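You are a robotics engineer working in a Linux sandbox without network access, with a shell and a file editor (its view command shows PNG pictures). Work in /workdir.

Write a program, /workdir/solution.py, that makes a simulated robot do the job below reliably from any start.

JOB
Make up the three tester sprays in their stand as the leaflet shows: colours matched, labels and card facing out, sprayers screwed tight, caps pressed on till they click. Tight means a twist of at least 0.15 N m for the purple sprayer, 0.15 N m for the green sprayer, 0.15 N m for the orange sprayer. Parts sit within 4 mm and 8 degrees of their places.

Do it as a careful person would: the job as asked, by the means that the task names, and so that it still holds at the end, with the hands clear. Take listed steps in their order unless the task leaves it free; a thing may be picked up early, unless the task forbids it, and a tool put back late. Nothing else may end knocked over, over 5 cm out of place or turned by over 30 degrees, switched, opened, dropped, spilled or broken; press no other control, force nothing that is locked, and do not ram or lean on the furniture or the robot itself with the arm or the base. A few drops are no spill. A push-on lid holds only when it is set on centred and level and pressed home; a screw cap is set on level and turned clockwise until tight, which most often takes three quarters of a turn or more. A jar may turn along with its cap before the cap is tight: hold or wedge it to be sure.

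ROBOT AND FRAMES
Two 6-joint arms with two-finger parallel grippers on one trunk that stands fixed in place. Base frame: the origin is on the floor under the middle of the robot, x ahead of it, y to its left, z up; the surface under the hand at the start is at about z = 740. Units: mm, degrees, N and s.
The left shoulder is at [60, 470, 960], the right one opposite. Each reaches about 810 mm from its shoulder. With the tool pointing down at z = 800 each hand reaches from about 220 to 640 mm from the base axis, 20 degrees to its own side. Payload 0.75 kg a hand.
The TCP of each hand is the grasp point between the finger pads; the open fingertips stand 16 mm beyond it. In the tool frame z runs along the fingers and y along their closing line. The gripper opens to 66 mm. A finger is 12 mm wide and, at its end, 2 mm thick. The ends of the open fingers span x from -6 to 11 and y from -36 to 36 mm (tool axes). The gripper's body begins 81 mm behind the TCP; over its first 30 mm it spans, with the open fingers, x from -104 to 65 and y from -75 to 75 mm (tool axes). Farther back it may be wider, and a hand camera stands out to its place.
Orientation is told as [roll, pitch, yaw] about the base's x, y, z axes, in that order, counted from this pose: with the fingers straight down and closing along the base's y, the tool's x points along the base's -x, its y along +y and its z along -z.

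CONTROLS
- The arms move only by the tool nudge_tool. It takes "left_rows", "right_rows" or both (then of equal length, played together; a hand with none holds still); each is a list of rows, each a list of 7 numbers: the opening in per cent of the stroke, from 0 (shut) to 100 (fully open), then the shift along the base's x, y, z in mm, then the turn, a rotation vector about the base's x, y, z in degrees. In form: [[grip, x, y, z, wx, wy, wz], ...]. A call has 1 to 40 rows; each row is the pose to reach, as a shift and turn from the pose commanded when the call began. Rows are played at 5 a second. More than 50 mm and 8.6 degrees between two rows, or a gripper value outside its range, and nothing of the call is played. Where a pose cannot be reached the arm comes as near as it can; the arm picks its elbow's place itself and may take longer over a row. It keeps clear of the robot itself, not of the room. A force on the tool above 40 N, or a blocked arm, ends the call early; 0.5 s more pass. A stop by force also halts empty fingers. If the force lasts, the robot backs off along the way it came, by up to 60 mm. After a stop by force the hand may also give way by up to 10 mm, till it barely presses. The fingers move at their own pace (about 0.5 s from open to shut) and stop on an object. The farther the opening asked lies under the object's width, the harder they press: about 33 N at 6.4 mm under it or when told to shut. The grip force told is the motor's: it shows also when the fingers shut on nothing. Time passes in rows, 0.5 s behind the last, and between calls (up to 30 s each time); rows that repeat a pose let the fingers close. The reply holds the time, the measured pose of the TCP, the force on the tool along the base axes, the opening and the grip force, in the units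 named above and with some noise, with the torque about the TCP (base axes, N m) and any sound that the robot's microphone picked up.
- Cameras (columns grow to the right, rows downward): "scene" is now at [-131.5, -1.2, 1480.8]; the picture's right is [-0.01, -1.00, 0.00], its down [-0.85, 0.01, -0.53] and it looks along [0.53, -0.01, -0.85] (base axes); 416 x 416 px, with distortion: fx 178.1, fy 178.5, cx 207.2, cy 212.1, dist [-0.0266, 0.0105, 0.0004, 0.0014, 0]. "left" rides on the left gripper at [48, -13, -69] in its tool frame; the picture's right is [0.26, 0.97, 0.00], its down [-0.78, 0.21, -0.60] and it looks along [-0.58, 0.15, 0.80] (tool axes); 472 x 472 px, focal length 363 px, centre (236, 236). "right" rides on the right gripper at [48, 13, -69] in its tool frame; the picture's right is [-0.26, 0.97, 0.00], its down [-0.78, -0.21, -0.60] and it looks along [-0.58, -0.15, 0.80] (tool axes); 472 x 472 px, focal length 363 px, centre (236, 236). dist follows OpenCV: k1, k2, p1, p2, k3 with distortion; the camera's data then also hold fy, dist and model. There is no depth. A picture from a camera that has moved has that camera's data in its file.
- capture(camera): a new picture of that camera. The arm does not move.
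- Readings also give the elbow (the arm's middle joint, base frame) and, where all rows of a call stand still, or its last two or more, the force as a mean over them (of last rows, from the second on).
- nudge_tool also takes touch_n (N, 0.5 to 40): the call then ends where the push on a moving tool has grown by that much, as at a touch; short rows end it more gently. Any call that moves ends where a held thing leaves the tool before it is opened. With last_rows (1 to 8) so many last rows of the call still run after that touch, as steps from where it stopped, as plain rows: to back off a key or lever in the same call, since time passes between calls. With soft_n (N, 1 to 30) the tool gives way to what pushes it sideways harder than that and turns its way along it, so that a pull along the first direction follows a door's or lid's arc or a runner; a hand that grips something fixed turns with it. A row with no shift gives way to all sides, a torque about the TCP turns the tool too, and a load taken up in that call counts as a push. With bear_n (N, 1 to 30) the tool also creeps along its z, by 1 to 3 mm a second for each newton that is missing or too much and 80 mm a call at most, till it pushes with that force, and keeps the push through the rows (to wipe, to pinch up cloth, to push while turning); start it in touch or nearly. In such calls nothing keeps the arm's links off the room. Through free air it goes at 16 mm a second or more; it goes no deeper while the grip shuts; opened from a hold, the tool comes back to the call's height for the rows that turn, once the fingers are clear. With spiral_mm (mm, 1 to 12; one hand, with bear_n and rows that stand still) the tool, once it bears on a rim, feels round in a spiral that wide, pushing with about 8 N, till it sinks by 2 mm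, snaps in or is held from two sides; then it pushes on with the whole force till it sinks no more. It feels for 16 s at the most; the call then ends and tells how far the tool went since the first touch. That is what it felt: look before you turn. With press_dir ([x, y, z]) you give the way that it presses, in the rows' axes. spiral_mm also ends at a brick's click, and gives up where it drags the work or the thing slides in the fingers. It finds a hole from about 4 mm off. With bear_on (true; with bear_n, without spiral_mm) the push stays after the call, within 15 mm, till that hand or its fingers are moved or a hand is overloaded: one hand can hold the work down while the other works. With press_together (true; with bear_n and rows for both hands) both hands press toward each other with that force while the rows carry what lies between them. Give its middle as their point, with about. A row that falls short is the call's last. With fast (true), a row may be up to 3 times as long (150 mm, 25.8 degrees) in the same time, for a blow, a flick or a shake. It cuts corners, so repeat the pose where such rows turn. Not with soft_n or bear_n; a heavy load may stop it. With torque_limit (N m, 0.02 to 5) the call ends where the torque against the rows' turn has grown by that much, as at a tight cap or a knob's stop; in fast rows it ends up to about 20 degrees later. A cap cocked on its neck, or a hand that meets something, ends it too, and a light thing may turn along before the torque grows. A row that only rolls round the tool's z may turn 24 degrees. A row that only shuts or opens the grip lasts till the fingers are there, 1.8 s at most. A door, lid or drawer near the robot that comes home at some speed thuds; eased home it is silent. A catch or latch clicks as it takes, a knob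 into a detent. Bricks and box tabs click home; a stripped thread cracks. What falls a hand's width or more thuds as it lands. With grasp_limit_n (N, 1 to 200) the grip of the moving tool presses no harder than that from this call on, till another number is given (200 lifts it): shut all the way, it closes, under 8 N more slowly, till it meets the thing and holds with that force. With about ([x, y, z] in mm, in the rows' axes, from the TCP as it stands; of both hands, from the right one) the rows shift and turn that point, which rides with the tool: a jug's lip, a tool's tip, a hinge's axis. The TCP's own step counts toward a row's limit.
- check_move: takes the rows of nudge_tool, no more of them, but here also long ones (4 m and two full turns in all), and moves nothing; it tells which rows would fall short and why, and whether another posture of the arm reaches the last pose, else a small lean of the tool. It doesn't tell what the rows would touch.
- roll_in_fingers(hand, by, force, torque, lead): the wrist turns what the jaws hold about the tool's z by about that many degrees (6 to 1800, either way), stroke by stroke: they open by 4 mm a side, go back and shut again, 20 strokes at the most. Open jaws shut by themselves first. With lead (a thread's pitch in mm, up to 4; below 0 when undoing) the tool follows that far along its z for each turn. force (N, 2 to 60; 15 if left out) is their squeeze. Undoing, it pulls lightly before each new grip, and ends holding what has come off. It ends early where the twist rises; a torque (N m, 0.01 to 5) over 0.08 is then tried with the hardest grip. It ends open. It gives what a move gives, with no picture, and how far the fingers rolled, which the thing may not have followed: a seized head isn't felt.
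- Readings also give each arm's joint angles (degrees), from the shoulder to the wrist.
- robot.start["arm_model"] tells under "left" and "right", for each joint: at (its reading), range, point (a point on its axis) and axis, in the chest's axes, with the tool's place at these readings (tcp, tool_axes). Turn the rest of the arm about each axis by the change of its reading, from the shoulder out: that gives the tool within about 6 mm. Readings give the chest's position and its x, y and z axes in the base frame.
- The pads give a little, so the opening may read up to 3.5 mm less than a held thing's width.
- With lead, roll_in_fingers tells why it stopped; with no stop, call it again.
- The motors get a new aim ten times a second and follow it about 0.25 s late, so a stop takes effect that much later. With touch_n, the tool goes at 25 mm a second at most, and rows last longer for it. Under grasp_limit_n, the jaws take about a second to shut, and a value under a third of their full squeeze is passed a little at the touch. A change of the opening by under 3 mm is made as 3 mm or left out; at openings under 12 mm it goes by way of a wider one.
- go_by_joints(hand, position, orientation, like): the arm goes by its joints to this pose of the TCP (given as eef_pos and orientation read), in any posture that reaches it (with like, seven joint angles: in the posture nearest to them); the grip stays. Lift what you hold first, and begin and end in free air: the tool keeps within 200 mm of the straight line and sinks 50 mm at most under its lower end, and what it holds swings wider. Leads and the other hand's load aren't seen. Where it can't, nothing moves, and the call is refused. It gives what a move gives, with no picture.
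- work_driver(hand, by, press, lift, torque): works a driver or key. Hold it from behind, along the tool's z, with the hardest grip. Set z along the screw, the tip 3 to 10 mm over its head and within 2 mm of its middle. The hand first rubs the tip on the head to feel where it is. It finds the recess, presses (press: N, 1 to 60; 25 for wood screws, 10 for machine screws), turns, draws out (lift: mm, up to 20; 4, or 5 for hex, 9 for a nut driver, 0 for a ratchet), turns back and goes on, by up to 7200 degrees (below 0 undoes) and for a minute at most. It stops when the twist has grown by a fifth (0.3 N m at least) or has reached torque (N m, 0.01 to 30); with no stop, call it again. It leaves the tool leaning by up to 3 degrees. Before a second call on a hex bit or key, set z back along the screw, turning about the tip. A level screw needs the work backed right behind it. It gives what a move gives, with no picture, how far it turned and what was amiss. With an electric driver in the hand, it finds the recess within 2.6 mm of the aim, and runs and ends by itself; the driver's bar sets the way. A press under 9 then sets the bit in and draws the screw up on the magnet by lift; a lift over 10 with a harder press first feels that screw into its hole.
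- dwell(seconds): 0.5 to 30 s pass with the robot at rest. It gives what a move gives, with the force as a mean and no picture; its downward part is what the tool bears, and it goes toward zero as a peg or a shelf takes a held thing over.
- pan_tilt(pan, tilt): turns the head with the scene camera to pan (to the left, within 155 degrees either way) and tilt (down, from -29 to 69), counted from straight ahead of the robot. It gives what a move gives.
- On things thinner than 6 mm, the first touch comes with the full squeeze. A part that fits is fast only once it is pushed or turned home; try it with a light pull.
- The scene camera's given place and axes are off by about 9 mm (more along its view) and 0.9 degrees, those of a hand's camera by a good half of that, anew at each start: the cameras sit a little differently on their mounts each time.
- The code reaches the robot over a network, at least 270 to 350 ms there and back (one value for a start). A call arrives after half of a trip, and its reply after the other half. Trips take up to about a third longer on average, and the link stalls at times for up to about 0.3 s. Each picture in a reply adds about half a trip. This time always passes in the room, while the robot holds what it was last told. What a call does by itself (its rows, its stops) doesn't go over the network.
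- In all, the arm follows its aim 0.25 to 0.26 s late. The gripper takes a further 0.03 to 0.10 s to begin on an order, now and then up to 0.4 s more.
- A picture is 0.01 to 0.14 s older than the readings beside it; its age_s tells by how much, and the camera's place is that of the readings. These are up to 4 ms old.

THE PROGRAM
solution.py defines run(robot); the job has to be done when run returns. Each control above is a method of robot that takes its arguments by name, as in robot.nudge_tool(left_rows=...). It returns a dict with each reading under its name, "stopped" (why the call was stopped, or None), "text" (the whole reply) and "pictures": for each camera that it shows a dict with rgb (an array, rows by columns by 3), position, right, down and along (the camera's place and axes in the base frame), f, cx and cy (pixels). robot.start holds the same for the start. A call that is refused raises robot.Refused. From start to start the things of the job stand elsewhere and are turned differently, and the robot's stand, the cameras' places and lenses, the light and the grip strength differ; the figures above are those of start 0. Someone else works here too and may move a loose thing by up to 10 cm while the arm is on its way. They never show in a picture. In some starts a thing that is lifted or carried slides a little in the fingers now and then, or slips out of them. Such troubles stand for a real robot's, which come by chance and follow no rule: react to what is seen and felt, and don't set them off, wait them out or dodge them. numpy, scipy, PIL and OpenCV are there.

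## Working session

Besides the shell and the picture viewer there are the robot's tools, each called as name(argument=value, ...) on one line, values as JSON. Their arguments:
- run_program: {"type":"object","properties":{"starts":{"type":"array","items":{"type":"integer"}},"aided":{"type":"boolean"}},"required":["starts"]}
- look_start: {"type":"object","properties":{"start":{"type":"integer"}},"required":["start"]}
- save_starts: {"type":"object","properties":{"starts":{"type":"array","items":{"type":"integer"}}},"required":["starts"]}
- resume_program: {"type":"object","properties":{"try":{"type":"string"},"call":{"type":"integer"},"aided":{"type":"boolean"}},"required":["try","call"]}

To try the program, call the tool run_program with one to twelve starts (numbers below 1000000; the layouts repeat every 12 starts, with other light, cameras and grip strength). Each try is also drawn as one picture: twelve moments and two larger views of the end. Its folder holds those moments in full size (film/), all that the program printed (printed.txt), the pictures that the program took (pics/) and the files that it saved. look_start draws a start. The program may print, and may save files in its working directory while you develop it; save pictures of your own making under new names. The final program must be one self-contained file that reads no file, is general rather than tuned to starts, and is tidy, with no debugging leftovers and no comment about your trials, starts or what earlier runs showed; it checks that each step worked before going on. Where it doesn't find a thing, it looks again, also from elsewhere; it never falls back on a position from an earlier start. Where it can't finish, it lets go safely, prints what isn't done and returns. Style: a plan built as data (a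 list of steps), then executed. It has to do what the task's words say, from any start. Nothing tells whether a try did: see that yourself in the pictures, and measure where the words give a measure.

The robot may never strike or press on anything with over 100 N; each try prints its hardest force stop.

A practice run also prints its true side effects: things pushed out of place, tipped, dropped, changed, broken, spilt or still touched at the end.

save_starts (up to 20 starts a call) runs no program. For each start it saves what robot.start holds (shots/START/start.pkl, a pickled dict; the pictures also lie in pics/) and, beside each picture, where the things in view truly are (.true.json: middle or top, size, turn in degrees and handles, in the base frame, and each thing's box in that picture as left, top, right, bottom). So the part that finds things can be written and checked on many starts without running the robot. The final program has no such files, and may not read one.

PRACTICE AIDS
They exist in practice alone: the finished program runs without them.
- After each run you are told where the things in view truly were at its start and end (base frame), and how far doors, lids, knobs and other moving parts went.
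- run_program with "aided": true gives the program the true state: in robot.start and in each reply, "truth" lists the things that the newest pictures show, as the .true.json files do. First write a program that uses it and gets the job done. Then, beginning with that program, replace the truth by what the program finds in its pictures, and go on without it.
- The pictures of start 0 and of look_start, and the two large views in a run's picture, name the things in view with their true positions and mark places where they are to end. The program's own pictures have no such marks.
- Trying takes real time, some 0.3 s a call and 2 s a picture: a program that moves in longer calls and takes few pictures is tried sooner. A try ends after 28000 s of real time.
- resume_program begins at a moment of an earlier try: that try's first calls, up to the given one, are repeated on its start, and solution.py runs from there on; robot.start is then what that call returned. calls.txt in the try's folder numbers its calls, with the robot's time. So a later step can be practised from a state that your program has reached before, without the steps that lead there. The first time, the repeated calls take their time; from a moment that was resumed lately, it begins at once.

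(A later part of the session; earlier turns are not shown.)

```bash
cd /workdir && cat src/d_find.py
```

```text
# ---------------------------------------------------------- finding things

BENCH_LOW, BENCH_HIGH = np.array([170.0, -680]), np.array([860.0, 380])
ON_TABLE = (4, 4, 0.7, 0.3, 0.3, 6)
ANYHOW = (3, 3, 3, 8, 8, 8)
WIDE = (12, 8, 5, 3, 2, 2)    # pixels that successive rounds of a fit search


def sweep(views, z, cell):
    """The edges that the views agree on in the level plane at z, as complex numbers of twice their angle."""
    size = ((BENCH_HIGH - BENCH_LOW) / cell).astype(int)
    plane = np.array([[cell, 0, BENCH_LOW[0]], [0, cell, BENCH_LOW[1]], [0, 0, z]])
    total, count = np.zeros(size[::-1], np.complex64), np.zeros(size[::-1], np.float32)
    for view in views:
        camera = view.T[:3, :3].T @ (plane - np.outer(view.eye, UP))
        warp = np.array([[view.f, 0, view.centre[0]], [0, view.f, view.centre[1]], [0, 0, 1]]) @ camera
        flat, weight = (cv2.warpPerspective(image, warp, tuple(size), flags=cv2.INTER_LINEAR | cv2.WARP_INVERSE_MAP)
                        for image in (view.channels[GREY], view.clear))
        depth = np.add.outer(camera[2, 1] * np.arange(size[1]), camera[2, 0] * np.arange(size[0])) + camera[2, 2]
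        weight = cv2.erode(weight, None) * np.clip((520 - depth) / 200, 0, 1).astype(np.float32) * (depth > 0)
        slope = cv2.Sobel(flat, -1, 1, 0) + 1j * cv2.Sobel(flat, -1, 0, 1)
        total += weight * slope ** 2 / (abs(slope) ** 2 + 0.2 ** 2)
        count += weight
    return total / (count + 1)


def outline_places(views, shape, level, yaws, cell=1.5, most=1):
    """Where on the table the shape's edges at that level show best: a list of (score, pose)."""
    field = sweep(views, TABLE + level, cell)
    edges = shape.edges[(abs(shape.edges[:, 2] - level) < 0.1) & (shape.edges[:, 5] == 0)]
    half = int(norm(edges[:, :2]).max() / cell) + 2
    scores = []
    for yaw in yaws:
        kernel = np.zeros((2 * half + 1,) * 2, np.complex64)
        column, row = (edges[:, :3] @ rz(yaw).T / cell + half).round().astype(int).T[:2]
        np.add.at(kernel, (row, column), -np.exp(2j * np.radians(heading(edges[:, 3:6]) + yaw)) / len(edges))
        scores.append(sum(cv2.filter2D(part(field).copy(), -1, part(kernel).copy()) for part in (np.real, np.imag)))
    best = np.max(scores, 0)
    rows, columns = np.nonzero((best == ndimage.maximum_filter(best, int(40 / cell))) & (best > 0))
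    places = [(best[r, c], pose([*BENCH_LOW + cell * np.array([c, r]), TABLE], rz(yaws[np.argmax([s[r, c] for s in scores])])))
              for r, c in zip(rows, columns)]
    return sorted(places, key=lambda place: -place[0])[:most]


def hue_shares(views, points, facing, bodies):
    """For each view that faces the points, the share of them that shows in each hue."""
    shares = np.zeros((len(views), RED + 1))
    for view, share in zip(views, shares):
        if angle(view.eye - points.mean(0), facing) < 80:
            hues = view.pick(view.hues, view.project(points))[view.shows(points, bodies)]
            share += np.bincount(hues, minlength=RED + 1) / len(points)
    return shares


def face_points(x, ys, zs):
    return np.array(list(itertools.product([x], np.linspace(*ys, 6), np.linspace(*zs, 4))))


def read_pockets(views, stand, bodies):
    """The colour of each pocket's label."""
    shares = [hue_shares(views, carry(stand.T, face_points(-29, (y - 20, y + 20), (11, 23))), -stand.T[:3, 0], bodies).sum(0)
              for y in POCKET_YS]
    return max(itertools.permutations(range(3)), key=lambda order: sum(s[c] for s, c in zip(shares, order)))


def read_label(views, bottle, bodies):
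    """Gives the bottle its colour and turn if a face shows a label, and tells whether one does."""
    evidence = np.zeros((4, 3))
    turned = bottle.T @ pose(R=rz(np.arange(4) * 90.0))
    places = carry(turned, face_points(-21, (-15, 15), (29, 61)))
    for view in views:
        shown = view.shows(places.reshape(-1, 3), [b for b in bodies if b is not bottle]).reshape(4, -1)
        shown = shown * np.clip(4 * np.sum(unit(view.eye - places.mean(1)) * -turned[:, :3, 0], 1) - 0.5, 0, 1)[:, None]
        tints = view.pick(view.tints, view.project(places))
        for colour in range(3):
            evidence[:, colour] += (shown * ((tints == colour) - 0.3)).mean(1)
    face, colour = np.unravel_index(evidence.argmax(), evidence.shape)
    if evidence.max() > 0.15:
        bottle.T, bottle.colour, bottle.shape = turned[face], int(colour), SHAPES["bottle", colour]
    return evidence.max() > 0.15


def unexplained(view, colour, bodies):
    """Masks of a colour's pixels, and of the pixels that no known thing of that colour accounts for."""
    fresh = view.clear.astype(np.uint8)
    for body in bodies:
        if colour in body.shape.edges[:, 6]:
            edges = body.shape.edges[body.shape.edges[:, 6] == colour]
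            points = carry(body.T, edges[:, :3])
            if ((points - view.eye) @ view.T[:3, 2]).min() > 10 and view.shows(points, [body], body.shape).any():
                hull = cv2.convexHull(view.project(points).round().astype(np.int32))
                cv2.fillConvexPoly(fresh, hull, 0)
                cv2.polylines(fresh, [hull], True, 0, 5)
    return (view.hues == colour) & (fresh > 0), fresh > 0


def colour_spots(views, masks, bodies):
    """Places where blobs of several views meet, the best attested first."""
    blobs = []
    for k, (view, (mask, _)) in enumerate(zip(views, masks)):
        closed = cv2.morphologyEx(mask.astype(np.uint8), cv2.MORPH_CLOSE, np.ones((5, 5)))
        _, _, stats, centres = cv2.connectedComponentsWithStats(closed)
        blobs += [(k, area / view.f ** 2, *view.eye, *view.rays(centre))
                  for area, centre in zip(stats[1:, 4], centres[1:]) if area > 40]
    blobs = np.reshape(blobs, (-1, 8))
    a, b = (blobs[k] for k in np.nonzero(blobs[:, :1] < blobs[:, 0]))
    base, cosine = b[:, 2:5] - a[:, 2:5], np.sum(a[:, 5:] * b[:, 5:], 1)
    on_a, on_b = np.sum(base * a[:, 5:], 1), np.sum(base * b[:, 5:], 1)
    far_a, far_b = np.array([on_a - cosine * on_b, cosine * on_a - on_b]) / np.maximum(1 - cosine ** 2, 1e-6)
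    p, q = a[:, 2:5] + far_a[:, None] * a[:, 5:], b[:, 2:5] + far_b[:, None] * b[:, 5:]
    areas, points = np.array([a[:, 1] * far_a ** 2, b[:, 1] * far_b ** 2]), (p + q) / 2
    points = points[(norm(p - q) < 10) & (cosine < 0.992) & (np.minimum(far_a, far_b) > 50) & (areas.min(0) > 120)
                    & (areas.max(0) < 2600) & (abs(points[:, 2] - TABLE - 75) < 75)
                    & (points[:, :2] > BENCH_LOW).all(1) & (points[:, :2] < BENCH_HIGH).all(1)]
    spots = []
    while len(points):
        near = norm(points[:, None] - points) < 7
        spot = points[near[near.sum(1).argmax()]].mean(0)
        points = points[norm(points - spot) > 14]
        ball = spot + 5 * np.r_[np.eye(3), -np.eye(3)]
        shown = np.array([v.pick(m[0], v.project(ball)).mean() for v, m in zip(views, masks)
                          if v.pick(m[1], v.project(ball)).all() and v.shows(spot[None], bodies).all()])
        if (shown > 0.3).sum() >= 2 and shown.mean() > 0.4:
            spots.append(spot)
    return spots


class Silhouettes:
    """Rays of the nearest views round a spot, and which of them show the colour."""

    def __init__(self, views, masks, bodies, spot):
        origins, rays, coloured = [], [], []
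        grid = np.stack(np.meshgrid(*[np.linspace(-33, 33, 25)] * 2), -1).reshape(-1, 2)
        for view, (mask, fresh) in sorted(zip(views, masks), key=lambda pair: norm(pair[0].eye - spot)):
            points = spot + grid @ along(view.eye - spot)[:, :2].T
            pixels = view.project(points)
            keep = view.pick(fresh, pixels) & (norm(grid) < 34)
            if len(rays) < 6 and view.pick(mask, pixels)[norm(grid) < 10].mean() > 0.25:
                keep[keep] = view.shows(points[keep], bodies)
                origins.append(points[keep] - spot)
                rays.append(unit(points[keep] - view.eye))
                coloured.append(view.pick(mask, pixels[keep]))
        self.spot = spot
        self.origins, self.rays = (np.concatenate(x + [np.zeros((0, 3))]).astype(np.float32) for x in (origins, rays))
        self.coloured = np.concatenate(coloured + [np.zeros(0, bool)])

    def overlap(self, shape, places, axes):
        """Intersection over union with the coloured part of a round shape, for each of its poses."""
        places, axes = (places - self.spot).astype(np.float32), axes.astype(np.float32)
        height = axes @ self.origins.T - np.sum(places * axes, 1)[:, None]
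        climb = axes @ self.rays.T + np.float32(1e-7)
        A = np.maximum(1 - climb ** 2, np.float32(1e-6))
        mid = (places @ self.rays.T - np.sum(self.origins * self.rays, 1) + height * climb) / A
        passing = (np.sum(self.origins ** 2, 1) - 2 * places @ self.origins.T + np.sum(places ** 2, 1)[:, None]
                   - height ** 2) / A - mid ** 2
        first = {True: np.float32(np.inf), False: np.float32(np.inf)}
        for _, _, radius, low, high, channel in shape.limbs:
            half = np.sqrt(np.maximum(radius ** 2 / A - passing, 0))
            ends = (low - height) / climb, (high - height) / climb
            enter, leave = np.maximum(mid - half, np.minimum(*ends)), np.minimum(mid + half, np.maximum(*ends))
            first[channel == GREY] = np.minimum(first[channel == GREY], np.where(enter < leave, enter, np.inf))
        painted = first[False] < first[True]
        return (painted & self.coloured).sum(1) / np.maximum((painted | self.coloured).sum(1), 1)

    def best_pose(self, shape):
        """The overlap and the pose that a random search ends with."""
        rng = np.random.default_rng(0)
        painted = [limb[3:5] for limb in shape.limbs if limb[5] != GREY]
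        middle = (np.min(painted) + np.max(painted)) / 2
        axes = unit(np.r_[[UP], rng.normal(size=(90, 3)), rz(np.arange(0, 360, 20.0))[..., 0]])
        centres = np.tile(self.spot, (len(axes), 1))
        for shift, turn in ((2.5, 0.25), (1.6, 0.16), (1.0, 0.1), (0.6, 0.05), (0, 0)):
            scores = self.overlap(shape, centres - middle * axes, axes)
            best = np.argsort(-scores)[:5]
            spread = np.r_[0, np.ones(13)][:, None, None]
            centres = (centres[best] + spread * shift * rng.normal(size=(14, 5, 3))).reshape(-1, 3)
            axes = unit(axes[best] + spread * turn * rng.normal(size=(14, 5, 3))).reshape(-1, 3)
        return scores.max(), pose(centres[0] - middle * axes[0], along(axes[0]))


def end_for_end(part):
    """The sprayer or cap turned over, with its coloured part in the same place."""
    return part.at(part.T @ pose(2 * part.shape.blocks[0, 2] * UP, rx(180)))


def looks_reversed(views, cap, bodies):
    """Whether the views show the cap's dark hollow at the end that is taken for its top, or none at the other."""
    votes, around = 0.0, rz(np.arange(0, 360, 20.0))[..., 0]
    for view, (height, side) in itertools.product(views, ((0, -1), (25, 1))):
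        inner, rim = (carry(cap.T, around * radius + height * UP) for radius in (5, 11.5))
        facing = side * unit(view.eye - inner.mean(0)) @ cap.axis
        if facing > 0.2 and view.shows(inner, [b for b in bodies if b is not cap]).all():
            light = view.rgb.sum(2)
            dimmed = 1 - np.median(view.pick(light, view.project(inner))) / (1 + np.percentile(view.pick(light, view.project(rim)), 70))
            votes += side * facing * np.clip(dimmed - 0.27, -0.2, 0.2) / norm(view.eye - cap.p)
    return votes > 0 if votes else cap.axis[2] < -0.5


def guess_round_parts(views, colour, kinds, bodies):
    """What the views may show of these kinds and this colour besides the known bodies: (merit, part), best first."""
    masks = [unexplained(v, colour, bodies) for v in views]
    guesses = []
    for spot in colour_spots(views, masks, bodies)[:25]:
        silhouettes = Silhouettes(views, masks, bodies, spot)
        for kind in kinds:
            overlap, T = silhouettes.best_pose(SHAPES[kind, colour])
            part = Body(kind, colour, T)
            if overlap > 0.62:
                ways = [part, end_for_end(part)] if kind == "sprayer" else [part]
                guesses += [(overlap + fit(way, views, bodies, ANYHOW), way) for way in ways]
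    best = []
    for merit, part in sorted(guesses, key=lambda guess: -guess[0]):
        if all(part.kind != b.kind and b.shape.distance(carry(inv(b.T), [part.core]))[0] > 3 for _, b in best):
            best.append((merit, end_for_end(part) if part.kind == "cap" and looks_reversed(views, part, bodies) else part))
    return best


def find_fixture(views, kind, level, yaws, bodies):
    """The best fitting thing of this kind that stands on the table, and how well it fits."""
    found = [Body(kind, None, T) for _, T in outline_places(views, SHAPES[kind, None], level, yaws, most=5)]
    scores = [fit(body, views, bodies, ON_TABLE) for body in found]
    return found[np.argmax(scores)], max(scores)


def find_card(views, yaw, bodies):
    """The card in its foot: where the views agree on red at the height of its heading."""
    spots = np.stack(np.meshgrid(*map(np.arange, BENCH_LOW, BENCH_HIGH, (2, 2)), [TABLE + 50], indexing="ij"), -1)[:, :, 0]
    red = sum(view.pick((view.hues == RED) * view.clear, view.project(spots)) for view in views) ** 3
    found = []
    for turn in yaw + np.arange(0, 180, 10):
        bar = np.zeros((51, 51), np.float32)
        bar[tuple((25.5 + np.outer(rz(turn)[:2, 1], np.arange(-24, 25))).astype(int))] = 1
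        response = cv2.filter2D(red, -1, bar)
        found.append((response.max(), turn, spots[np.unravel_index(response.argmax(), red.shape)]))
    _, turn, spot = max(found, key=lambda place: place[0])
    cards = [Body("card", None, pose(spot - 45 * UP, rz(turn + flip))) for flip in (0, 180)]
    scores = [fit(card, views, bodies, (4, 4, 1, 0.5, 3, 5), WIDE) for card in cards]
    return cards[np.argmax(scores)], max(scores)


def find_bottles(views, bodies):
    """The upright bottles that the views show besides the known bodies, with their labels not yet read."""
    found = []
    for score, T in outline_places(views, SHAPES["bottle", None], NECK_TOP, [0], cell=1.0, most=8):
        tries = [Body("bottle", None, T @ pose(R=rz(turn))) for turn in (0, 30, 60)]
        if score > 0.2 and all(norm(b.p - T[:3, 3]) > 30 for b in bodies):
            scores = [fit(bottle, views, bodies, (2, 2, 0.7, 0.3, 0.3, 15)) for bottle in tries]
            if max(scores) > 0.38:
                found.append(tries[np.argmax(scores)])
    return found


class Clutter:
    """The distance to what is no part of the job: the leaflet, and any ground that is not seen to be bare."""
    LOW, CELL, SIZE = np.array([100.0, -760, TABLE]), 10.0, (90, 152, 45)

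    def __init__(self, views, cloud, bodies):
        cells = self.LOW + self.CELL * np.moveaxis(np.indices(self.SIZE), 0, -1)
        depth, aside = self.leaflet(cloud, cells)
        filled = (np.maximum(depth, aside) < 0) & (cells[..., 2] < TABLE + 290)
        bold, unseen = self.ground(views, cells[:, :, 2:5], bodies)
        bold = ndimage.binary_opening(bold.all(2) & (np.maximum(depth, aside)[:, :, 2] > 30), np.ones((2, 2)))
        unseen = ndimage.binary_opening(unseen.all(2), np.ones((5, 5)))
        heights = np.maximum.reduce([150 * ndimage.binary_dilation(bold), 110 * (cells[:, :, 0, 0] < 170),
                                     unseen * np.where(cells[:, :, 0, 0] > 620, 330, 150 * (cells[:, :, 0, 0] > 300))])
        filled |= cells[..., 2] < TABLE + heights[..., None]
        self.field = ndimage.distance_transform_edt(~filled, self.CELL) - self.CELL / 2

    @staticmethod
    def ground(views, cells, bodies):
        """Which cells look dark or vivid from nearly everywhere, and which are in no picture."""
        votes, seen, framed = np.zeros((3,) + cells.shape[:-1])
        for view in views:
            pixels, bare = view.project(cells), view.clear.copy()
            for body, block in ((body, block) for body in bodies for block in body.shape.blocks):
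                corners = carry(body.T, block[:3] + (block[3:6] + 4) * list(itertools.product((-1, 1), repeat=3)))
                if ((corners - view.eye) @ view.T[:3, 2]).min() > 10:
                    cv2.fillConvexPoly(bare, cv2.convexHull(view.project(corners).astype(np.int32)), 0)
            framed += view.pick(view.clear, pixels)
            seen += view.pick(bare, pixels)
            votes += view.pick(bare * view.bold, pixels)
        return (votes >= 2) & (votes > 0.65 * seen), framed == 0

    @staticmethod
    def leaflet(cloud, cells):
        """How far the cells lie before the leaning board that bears most features, and beside it."""
        cloud = cloud[cloud[:, 2] > TABLE + 15]
        picks = cloud[np.random.default_rng(0).integers(len(cloud), size=(600, 3))]
        normals = unit(np.cross(picks[:, 1] - picks[:, 0], picks[:, 2] - picks[:, 0]))
        on = (abs(np.einsum("kni,ki->kn", cloud - picks[:, :1], normals)) < 3) & (abs(abs(normals[:, 2:]) - 0.4) < 0.25)
        points = cloud[on[on.sum(1).argmax()]]
        middle = points.mean(0)
        normal = np.linalg.svd(points - middle)[2][2]
        level = unit(np.cross(UP, normal))
        ends, across = np.percentile((points - middle) @ level, (2, 98)), (cells - middle) @ level
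        return (cells - middle) @ normal * np.sign(normal[2]), np.maximum(ends[0] - across, across - ends[1]) - 40

    def distance(self, points):
        return ndimage.map_coordinates(self.field, ((points - self.LOW) / self.CELL).T, order=1, mode="nearest")
```

```bash
cd /workdir && cat src/e_arm.py src/f_plan.py
```

```text
# -------------------------------------------------------------------- arms

OPEN = 66.0
PARKED = np.array([0.0, -20, 110, 0, 90, 0])


def sag(hand, q):
    """How far the joints rest below their aim, for each row of joint angles."""
    def heights(angles):
        elbow, wrist, T = links(hand, angles)
        return np.stack([elbow[..., 2], wrist[..., 2], T[..., 2, 3]], -1)

    levers = np.degrees(heights(q[..., None, :] + 0.01 * np.eye(6)) - heights(q)[..., None, :]) / 10
    return np.sum(levers * [[0, 0, 0], [1.01, 1.22, 0.74], [0, 1.96, 0], [0, 0, 2.48], [0, 0, 1.96], [0, 0, 0]], -1)


def stiction(sags):
    """How far the aim must lead a joint to move it."""
    return [0.3, 0.13, 0.28, 0.15, 0.13, 0.33] + abs(sags) * [0, 0.52, 0.37, 0, 0, 0]


def subdivide(hand, path, pace):
    """The path of joint angles in steps that one row may make."""
    rows = [path[0]]
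    for a, b in zip(path, path[1:]):
        T = forward(hand, np.linspace(a, b, 11))
        steps = offset(T[1:], T[:-1]) * 10 / pace
        rows += list(np.linspace(a, b, int(max(norm(steps[:, :3]).max() / 34, norm(steps[:, 3:]).max() / 6)) + 2)[1:])
    return np.array(rows)


class Arm:
    """Moves one arm along true poses, making up for its sag and friction."""
    COMPLIANCE = np.array([0.3, 0.3, 0.3, 1.0, 1.0, 2.0])    # degrees for each N m

    def __init__(self, robot, hand, calibration):
        self.robot, self.hand, self.calibration = robot, hand, calibration
        self.opening, self.tweak, self.sounds = OPEN, np.zeros(6), []
        self.read(robot.start)
        self.aim, self.bias, self.trust = self.q + sag(hand, self.q), np.zeros(6), 0

    def read(self, reply):
        R = Rotation.from_euler("xyz", reply[self.hand + "_orientation"], degrees=True).as_matrix()
        self.q = inverse(self.hand, pose(reply[self.hand + "_eef_pos"], R * [-1, 1, -1])) + self.tweak
        self.gap, self.squeeze = reply[self.hand + "_finger_gap"], reply[self.hand + "_grasp_force"]
        self.force, self.torque = np.array(reply[self.hand + "_ft_force"]), np.array(reply[self.hand + "_ft_torque"])
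        self.sounds.append(str(reply.get("heard", "")))

    @property
    def T(self):
        return self.calibration.tool(self.hand, self.q)

    @property
    def parked(self):
        return abs(self.q - PARKED).max() < 6

    def angles(self, T):
        return self.calibration.angles(self.hand, T)

    def bodies(self, q):
        """The arm as an obstacle, at these joint angles."""
        elbow, wrist, _ = links(self.hand, q)
        tool = self.calibration.tool(self.hand, q)
        limbs = [Body("limb", None, pose(a, along(b - a)), LIMB) for a, b in ((SHOULDER[self.hand], elbow), (elbow, wrist))]
        return finger_bodies(tool, self.gap) + [Body("palm", None, tool, PALM)] + limbs

    def reset(self, q):
        """Goes to these joint angles by an absolute order, after which the aim is known exactly."""
        aim, side = q + sag(self.hand, q), SIDE[self.hand]
        T = forward(self.hand, aim)
        angles = Rotation.from_matrix(T[:3, :3] * [-1, 1, -1]).as_euler("xyz", degrees=True)
        like = np.insert(q * [side, 1, 1, side, 1, side], 2, 0)
        try:
            self.read(self.robot.go_by_joints(hand=self.hand, position=T[:3, 3].tolist(), orientation=angles.tolist(),
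                                              like=like.tolist()))
            self.aim, self.trust = aim, 3
        except self.robot.Refused:
            self.aim, self.trust = self.q + sag(self.hand, self.q), 0
        self.bias = np.zeros(6)

    def give_way(self, why):
        self.reset(self.q)
        raise Trouble(f"the {self.hand} arm {why}")

    def play(self, aims, **options):
        aims = subdivide(self.hand, [self.aim, *aims], 1.38)[1:]
        for first in range(0, len(aims), 25):
            some = aims[first:first + 25]
            twists = offset(forward(self.hand, some), forward(self.hand, self.aim))
            rows = np.c_[np.full(len(some), 100 * self.opening / OPEN), twists].tolist()
            reply = self.robot.nudge_tool(**{self.hand + "_rows": rows}, **options)
            self.read(reply)
            self.aim = some[-1]
            if reply["stopped"] or "out of reach" in reply["text"]:
                self.give_way(reply["stopped"] or "fell short")

    def follow(self, path, pace=1.0, push=None, **options):
        """Goes through these joint angles; push is a force and torque (N, N m) to bear at the same time."""
        rows = subdivide(self.hand, [self.q, *path], pace)
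        moves, sags = np.diff(rows, axis=0), sag(self.hand, rows)
        ways = np.clip(np.r_[moves[:1], moves] / 0.04, -1, 1)
        aims = rows + sags + ways * stiction(sags) + self.bias
        if push is not None:
            J = jacobian(self.hand, rows[-1])
            aims[1:] += self.COMPLIANCE * (np.degrees(J[:3].T @ push[:3]) / 1000 + J[3:].T @ push[3:])
        self.play(aims, **options)
        lag = norm(self.T[:3, 3] - self.calibration.tool(self.hand, rows[-1])[:3, 3])
        if lag > 30:
            self.give_way("did not get there")
        if push is None and lag < 4 + 8 / (1 + self.trust):
            self.trust = min(self.trust + 1, 4)
            self.bias += (abs(moves[-1]) > 0.1) * np.clip(rows[-1] - self.q, -0.6, 0.6) / self.trust

    def line(self, T, step=12.0, **options):
        """Goes straight to a pose."""
        start = self.T
        twist = offset(T, start)
        count = int(max(norm(twist[:3]) / step, norm(twist[3:]) / 5)) + 1
        path = self.angles(np.array([nudged(start, twist * (k + 1) / count) for k in range(count)]))
        if leeway(path).min() < -3:
            raise Trouble(f"the {self.hand} arm cannot reach there")
        self.follow(path, **options)

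    def settle(self, T, within=0.7, point=(0, 0, 0), tries=4):
        """Goes to a pose, and corrects till a point of the tool is that near its place."""
        for _ in range(tries):
            self.line(T)
            if norm(carry(self.T, point) - carry(T, point)) < within:
                break

    def jaws(self, opening, force=200):
        self.opening = opening
        rest = self.q + sag(self.hand, self.q) + self.bias
        self.play(np.tile(rest, (3 if opening else 6, 1)), grasp_limit_n=force)

    def look(self):
        view = View(self.hand, self.robot.capture(camera=self.hand)["pictures"][self.hand], self.gap)
        self.tweak, self.q = self.tweak + view.q - self.q, view.q
        self.calibration.pose_view(view)
        return view


# ---------------------------------------------------------------- planning

PAD = np.array([3.2, 0, 15.4])    # the middle between the fingertips, in the tool frame
BACK_OFF = 36.0
ROUND = ("cartridge", "sprayer", "cap")


def finger_balls():
    rows = []
    for back in (0, 3, 6.5, 10.5, 15, 20, 26, 33, 41, 50, 60, 72, 86):
        wide = min(back, 65)
        xs, ys = np.linspace(-1.2 - 0.358 * wide, 8.6 + 0.202 * wide, 4), np.linspace(0.099 * wide, 2 + 0.437 * wide, 3)
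        rows += [(x, y, 15.4 - back, 0.05 * back) for x in xs for y in ys if x in xs[[0, 3]] or y != ys[1]]
    return np.array(rows)


FINGER_BALLS = finger_balls()
BODY_BALLS = np.array([(x, y, -91, 14) for x in (-12, 5) for y in range(-66, 67, 22)]
                      + [(x, 0, -107, 27) for x in (-45, -65, -88)] + [(53.5, y, -82, 17) for y in (-12, 12)]
                      + [(28, 0, -98, 18), (0, -25, -122, 30), (0, 25, -122, 30), (0, 0, -160, 40), (0, 0, -200, 42)], float)


def hand_balls(gap):
    """Balls (x, y, z, radius in the tool frame) that cover the gripper."""
    finger = FINGER_BALLS + [0, gap / 2, 0, 0]
    return np.r_[finger, finger * [1, -1, 1, 1], BODY_BALLS]


def part_balls(part):
    """Balls (in the part's frame) that roughly fill it."""
    balls = []
    for block in part.shape.blocks:
        radius = min(max(block[3:6].min(), 2.5), 11)
        spans = np.maximum(block[3:6] - radius, 0)
        grid = itertools.product(*(np.linspace(-s, s, int(np.ceil(2 * s / max(radius, 6))) + 1) for s in spans))
        balls += [(*block[:3] + point, radius) for point in grid]
    return np.array(balls)


class Grasps:
    """The ways to hold a kind of part. Along the second axis of poses lie those that its symmetry makes alike."""
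    SECTIONS = {    # height on the part, width there, reaches of the fingertips past that place, cost
        "bottle": [(85, 22, (7,), 0)],
        "cartridge": [(40.5, 21.2, (3, 6), 0), (26, 14.3, (3,), 2)],
        "sprayer": [(13, 30.8, (3, 8), 0), (18, 30.8, (7,), 0.2), (5, 30.8, (5,), 0.4), (-15, 3.6, (6,), 5),
                    (-40, 3.6, (6,), 7)],
        "cap": [(15, 25.5, (3, 8), 0), (8, 25.5, (5,), 0.5)]}

    def __init__(self, kind):
        leans, turns = np.arange(-170.0, 181, 10), np.arange(0, 360.0, 15)
        if kind == "card":
            ways = [(pose([0, y, 48], rz(turn) @ ry(180 - lean)), 1, 8, abs(y) / 40)
                    for y in (-40, -20, 0, 20, 40) for turn in (90, -90) for lean in leans if abs(lean) < 85]
            turns = np.zeros(1)
        else:
            ways = [(pose(height * UP, ry(180 - lean)), width, reach, cost + (reach < 4) * 0.7)
                    for height, width, reaches, cost in self.SECTIONS[kind] for reach in reaches for lean in leans
                    if kind != "bottle" or abs(lean) < 95]
        poses = np.array([T @ pose(reach * UP - PAD) for T, _, reach, _ in ways])
        self.widths, self.costs = np.array([(width, cost) for _, width, _, cost in ways]).T
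        self.poses = pose(R=rz(turns)) @ poses[:, None]
        if kind == "bottle":
            self.poses = self.poses.reshape(-1, 1, 4, 4)
            self.widths, self.costs = np.repeat(self.widths, len(turns)), np.repeat(self.costs, len(turns))
        shape = SHAPES[kind, None if kind == "card" else 0]
        for k, (T, width) in enumerate(zip(self.poses[:, 0], self.widths)):
            balls = hand_balls(width + 3)
            if (shape.distance(carry(T, balls[:, :3])) - balls[:, 3] * (balls[:, 2] < -25)).min() < 1.2:
                self.costs[k] = np.inf


GRASPS = {kind: Grasps(kind) for kind in ("bottle", "cartridge", "sprayer", "cap", "card")}
LIFT = {"bottle": 40, "cartridge": 48, "sprayer": 85, "cap": 32, "card": 36}
Leg = collections.namedtuple("Leg", "cost hand first last width place")    # first, last: the grasp at both ends


class Planner:
    """Chooses grasps, ways and viewpoints that keep clear of what is on the bench."""

    def __init__(self, calibration, bodies, clutter):
        self.calibration, self.bodies, self.clutter = calibration, bodies, clutter

    def beside(self, bodies):
        return Planner(self.calibration, self.bodies + bodies, self.clutter)

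    def without(self, bodies):
        return Planner(self.calibration, [b for b in self.bodies if b not in bodies], self.clutter)

    def room(self, T, balls, skip=(), most=30.0):
        """For each pose, how far these balls stay from all else. The table and the stand may be brushed."""
        points = carry(T.reshape(-1, 4, 4), balls[:, :3]).reshape(-1, 3)
        radii = np.resize(balls[:, 3], len(points))
        room = np.minimum(points[:, 2] - TABLE + 3, self.clutter.distance(points)) - radii
        for body in self.bodies:
            if body not in skip:
                near = np.flatnonzero(norm(points - body.middle) < body.radius + radii + most)
                local = carry(inv(body.T), points[near])
                close = np.maximum(body.shape.bounds[0] - local, local - body.shape.bounds[1]).max(1) < radii[near] + most
                near, apart = near[close], body.shape.distance(local[close]) + (body.kind == "stand")
                room[near] = np.minimum(room[near], apart - radii[near])
        return np.minimum(room.reshape(*T.shape[:-2], len(balls)).min(-1), most)

    def forearm_room(self, hand, q):
        elbow, wrist, _ = links(hand, q)
        return self.room(pose([wrist + share * (elbow - wrist) for share in (0.2, 0.45, 0.7, 1)]), np.array([[0, 0, 0, 34.0]])).min(0)

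    def access(self, hand, T, width, lift, skip):
        """The cost of holding something with the tool at each of these poses; infinite where it cannot be done.

        With skip None, only the table counts as an obstacle.
        """
        balls, cost = hand_balls(width + 9), np.full(len(T), np.inf)
        ok = np.flatnonzero((T[:, 2, 2] < 0.05) & (norm(T[:, :3, 3] - HAND * T[:, :3, 2] - SHOULDER[hand]) < 615))
        room = np.minimum((T[ok, 2, :3] @ balls[:, :3].T - balls[:, 3]).min(1) + T[ok, 2, 3] - TABLE + 3, 14)
        ok, room = ok[room > 1.5], room[room > 1.5]
        stops = np.array([T[ok], T[ok] @ pose(-BACK_OFF * UP), shifted(T[ok], lift * UP)])
        q = self.calibration.angles(hand, stops)
        spare = np.where(np.ptp(q, axis=0).max(1) < 50, leeway(q).min(0), -1)
        for back in (0, BACK_OFF / 2, BACK_OFF) if skip is not None else ():
            alive = (room > 1.5) & (spare > 2)
            room[alive] = np.minimum(room[alive], self.room(stops[0, alive] @ pose(-back * UP), balls, skip, 14))
        if skip is not None:
            room = np.minimum(room, self.forearm_room(hand, q[0]))
        tilt = angle(T[ok, :3, 2], -UP)
        cost[ok] = np.where((room > 1.5) & (spare > 2), 12 / room.clip(1) + 8 / spare.clip(1) + (tilt / 55) ** 2
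                            + (T[ok, 2, 1] / 0.4) ** 2 + abs(q[0, :, 5]) / 250, np.inf)
        return cost

    def grasp_costs(self, part, place, skip):
        """Costs by hand, way and turn of holding the part at this place."""
        grasps, lift = GRASPS[part.kind], LIFT[part.kind] if place[2, 3] > TABLE + 3 and place[2, 2] > 0.5 else 25
        costs = np.full((2,) + grasps.poses.shape[:2], np.inf)
        for hand, cost in zip(HANDS, costs):
            for width in np.unique(grasps.widths):
                ways = (grasps.widths == width) & np.isfinite(grasps.costs)
                T = (place @ grasps.poses[ways]).reshape(-1, 4, 4)
                cost[ways] = self.access(hand, T, width, lift, skip).reshape(-1, cost.shape[1])
        return costs + grasps.costs[:, None] / 2

    def free_spots(self, part, count):
        """Places on the table with room round them, spread out, those nearest to both arms first."""
        spots = np.array(list(itertools.product(range(270, 640, 20), range(-500, 300, 20), [TABLE])))
        room = self.room(pose(spots), np.array([[0, 0, 90, 0.0], [0, 0, 60, 0], [0, 0, 130, 0]]), [part], 90)
        flat = pose(spots + 87 * UP)
        room = np.minimum(room, self.room(flat, np.array([[0, 0, 0, 0.0]]), [part], 90))
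        for body in self.bodies:
            if body is not part:
                room = np.minimum(room, body.shape.distance(carry(inv(body.T), spots + 12 * UP)))
        worth = np.where(room > 42, room.clip(0, 75) * 3 - norm(spots[:, :2] - [320, 0]), -np.inf)
        chosen = []
        while len(chosen) < count and worth.max() > -np.inf:
            chosen.append(spots[worth.argmax()])
            worth[norm(spots - chosen[-1]) < 50 + 15 * len(chosen)] = -np.inf
        return chosen

    def rests(self, part):
        """Poses at which the part may be put down on its way."""
        if part.kind == "card":
            return [b.T @ pose(FOOT_FLOOR * UP, rz(turn)) for b in self.bodies if b.kind == "foot" for turn in (0, 180)]
        rests = []
        for spot in self.free_spots(part, 6):
            if part.kind != "sprayer":
                rests += [pose(spot, rz(turn)) for turn in (range(0, 360, 45) if part.kind == "bottle" else [0])]
            if part.kind == "sprayer" or (part.kind in ROUND and part.axis[2] < 0.7):
                lying = pose(part.shape.blocks[:, 3].max() * UP, ry(90)) @ pose(-part.shape.blocks[0, 2] * UP)
                rests += [pose(spot, rz(turn)) @ lying for turn in range(0, 360, 60)]
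        balls = part_balls(part)
        return [rest for rest in rests if self.room(shifted(rest, 8 * UP), balls, [part]) > 6]

    def best_rest(self, part, hand, grasp, width):
        """The rest that suits this grasp best, and the tool's pose there."""
        rests = np.reshape(self.rests(part), (-1, 1, 4, 4))
        poses = rests @ pose(R=rz(np.arange(0, 360 if part.kind in ROUND else 1, 15.0))) @ grasp
        costs = self.access(hand, poses.reshape(-1, 4, 4), width, 25, [part])
        if costs.min(initial=np.inf) == np.inf:
            return None
        rest, turn = np.unravel_index(costs.argmin(), poses.shape[:2])
        return rests[rest, 0], poses[rest, turn]

    def route(self, part, goal):
        """The first leg of the cheapest way to the goal or, with no goal, to any rest."""
        places = [part.T] + [goal] * (goal is not None)
        costs = [self.grasp_costs(part, T, [part]) for T in places]
        checked = set(range(len(places)))
        if costs[0].min() < np.inf and (goal is None or (costs[0].min(2) + costs[1].min(2)).min() > 12):
            places += self.rests(part)
            costs += [self.grasp_costs(part, T, None) for T in places[len(costs):]]
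        while True:
            best = np.array([c.min(2).ravel() for c in costs])
            legs = np.array([(b + best).min(1) for b in best]) + 3
            legs[:, 0] = np.inf
            left = np.where((np.arange(len(places)) == 1) | (goal is None), 0, np.inf)
            for _ in range(3):
                left = np.minimum(left, (legs + left).min(1))
            stops = [(legs[0] + left).argmin()]
            while 0 < left[stops[-1]] < np.inf:
                stops.append((legs[stops[-1]] + left).argmin())
            if checked.issuperset(stops):
                break
            for k in set(stops) - checked:
                costs[k] = self.grasp_costs(part, places[k], [part])
                checked.add(k)
        to, grasps = stops[0], GRASPS[part.kind]
        hand, way = np.unravel_index((best[0] + best[to]).argmin(), costs[0].shape[:2])
        ends = [grasps.poses[way, costs[k][hand, way].argmin()] for k in (0, to)]
        return Leg(legs[0, to] + left[to], HANDS[hand], *ends, grasps.widths[way], places[to])

    def stroke(self, sprayer):
        """The hand and its grasps, five degrees apart, for the best clockwise stroke on the collar."""
        best = (np.inf, None, None)
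        for hand, lean in itertools.product(HANDS, (0, 10, 20, 30, 40, 50, 60, -30, -45)):
            grasps = pose(R=rz(np.arange(540, 0, -5.0))) @ pose(11 * UP, ry(180 - lean)) @ pose(6 * UP - PAD)
            cost = self.access(hand, sprayer.T @ grasps, 35, 10, [sprayer])
            spin = self.calibration.angles(hand, sprayer.T @ grasps)[:, 5]
            for count, first in itertools.product((11, 16, 21, 26), range(72)):
                span = slice(first, first + count)
                value = cost[span].max() + 100 / count + 100 * (abs(np.diff(spin[span])).max() > 30)
                if value < best[0]:
                    best = (value, hand, grasps[span])
        if best[0] > 100:
            raise Trouble(f"no hand can turn the {sprayer}")
        return best[1:]

    def poke(self, cap):
        """The hand and its pose for pressing on the middle of the cap's top with shut fingers."""
        poses = cap.T @ np.array([pose(25 * UP, rz(turn) @ ry(180 - lean)) @ pose(-PAD - [np.sign(lean) * 4.9, 0, 0])
                                  for turn in range(0, 360, 15) for lean in range(0, 61, 10)])
        costs = np.array([self.access(hand, poses, 0, 20, [cap]) for hand in HANDS])
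        if not np.isfinite(costs.min()):
            raise Trouble(f"no hand can press the {cap}")
        hand, best = np.unravel_index(costs.argmin(), costs.shape)
        return HANDS[hand], inv(cap.T) @ poses[best]

    def way(self, hand, start, end, balls, skip=()):
        """Joint angles to go through from start to end with these balls on the tool, and whether that way is clear."""
        def raised(q, by):
            return np.clip(q - by * np.array([0, 1, -0.35, 0, -0.65, 0]), JOINT_LOW + 1, JOINT_HIGH - 1)

        lifts = (0, 6, 13, 22, 34)
        paths = [[start, raised(start, a), raised(end, b), end] for a in lifts for b in lifts]
        paths += [[start, raised(start, a), np.r_[start[0], PARKED[1:]], np.r_[end[0], PARKED[1:]], raised(end, a), end]
                  for a in lifts[1:4]]
        worth = []
        for path in paths:
            rows = subdivide(hand, path, 0.6)
            T = self.calibration.tool(hand, rows)
            room = np.minimum(self.room(T, balls, skip), self.forearm_room(hand, rows))
            steps = norm(np.diff(T[:, :3, 3], axis=0))
            gone = np.r_[0, np.cumsum(steps)]
            wanted = np.minimum(28, np.minimum(room[0] + 0.25 * gone, room[-1] + 0.25 * (gone[-1] - gone)) - 2)
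            worth.append((min(0, (room - wanted).min()), -len(T), room[1:-1].min(initial=30) - min(room[0], room[-1], 4)))
        best = max(range(len(paths)), key=lambda k: worth[k])
        return paths[best][1:], worth[best][2] > -3

    def viewpoint(self, part, points, arms, taken, facing=None, far=(165, 215, 280)):
        """The hand and joint angles for a good look at the points, from another side than the eyes already taken."""
        target, best = points.mean(0), (-np.inf, None, None)
        eyes = np.array([target + rz(turn) @ ry(90 - height)[:, 2] * distance for turn in range(0, 360, 20)
                         for height in (25, 40, 55, 72) for distance in far])
        others = [b for b in self.bodies if b is not part and norm(b.middle - target) < b.radius + 200]
        worth = np.array([np.mean(~np.any([b.shape.hides(carry(inv(b.T), points), carry(inv(b.T), eye)) for b in others]
                                          + [self.clutter.distance(points + 0.2 * (eye - points)) < 0], 0)) for eye in eyes])
        worth -= norm(eyes - target) / 600 + sum(np.exp(-(angle(eyes - target, eye - target) / 35) ** 2) for eye in taken)
        if facing is not None:
            worth += 1.5 * np.minimum(unit(eyes - target) @ facing, 0.7)
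        for hand, arm in arms.items():
            T = np.array([[aim_camera(hand, eye, target, spin) for spin in (0, 70, -70, 140, -140)] for eye in eyes])
            q = self.calibration.angles(hand, T)
            value = np.where(leeway(q) > 5, worth[:, None] - abs(q - arm.q).max(-1) / 400, -np.inf)
            value -= 0.15 * arm.parked
            for k in zip(*np.unravel_index(np.argsort(-value, axis=None)[:150], value.shape)):
                if value[k] > best[0] and min(self.room(T[k], hand_balls(OPEN)), self.forearm_room(hand, q[k])) > 24:
                    best = (value[k], hand, q[k])
        if best[1] is None:
            raise Trouble(f"there is no way to look at the {part}")
        return best[1:]
```

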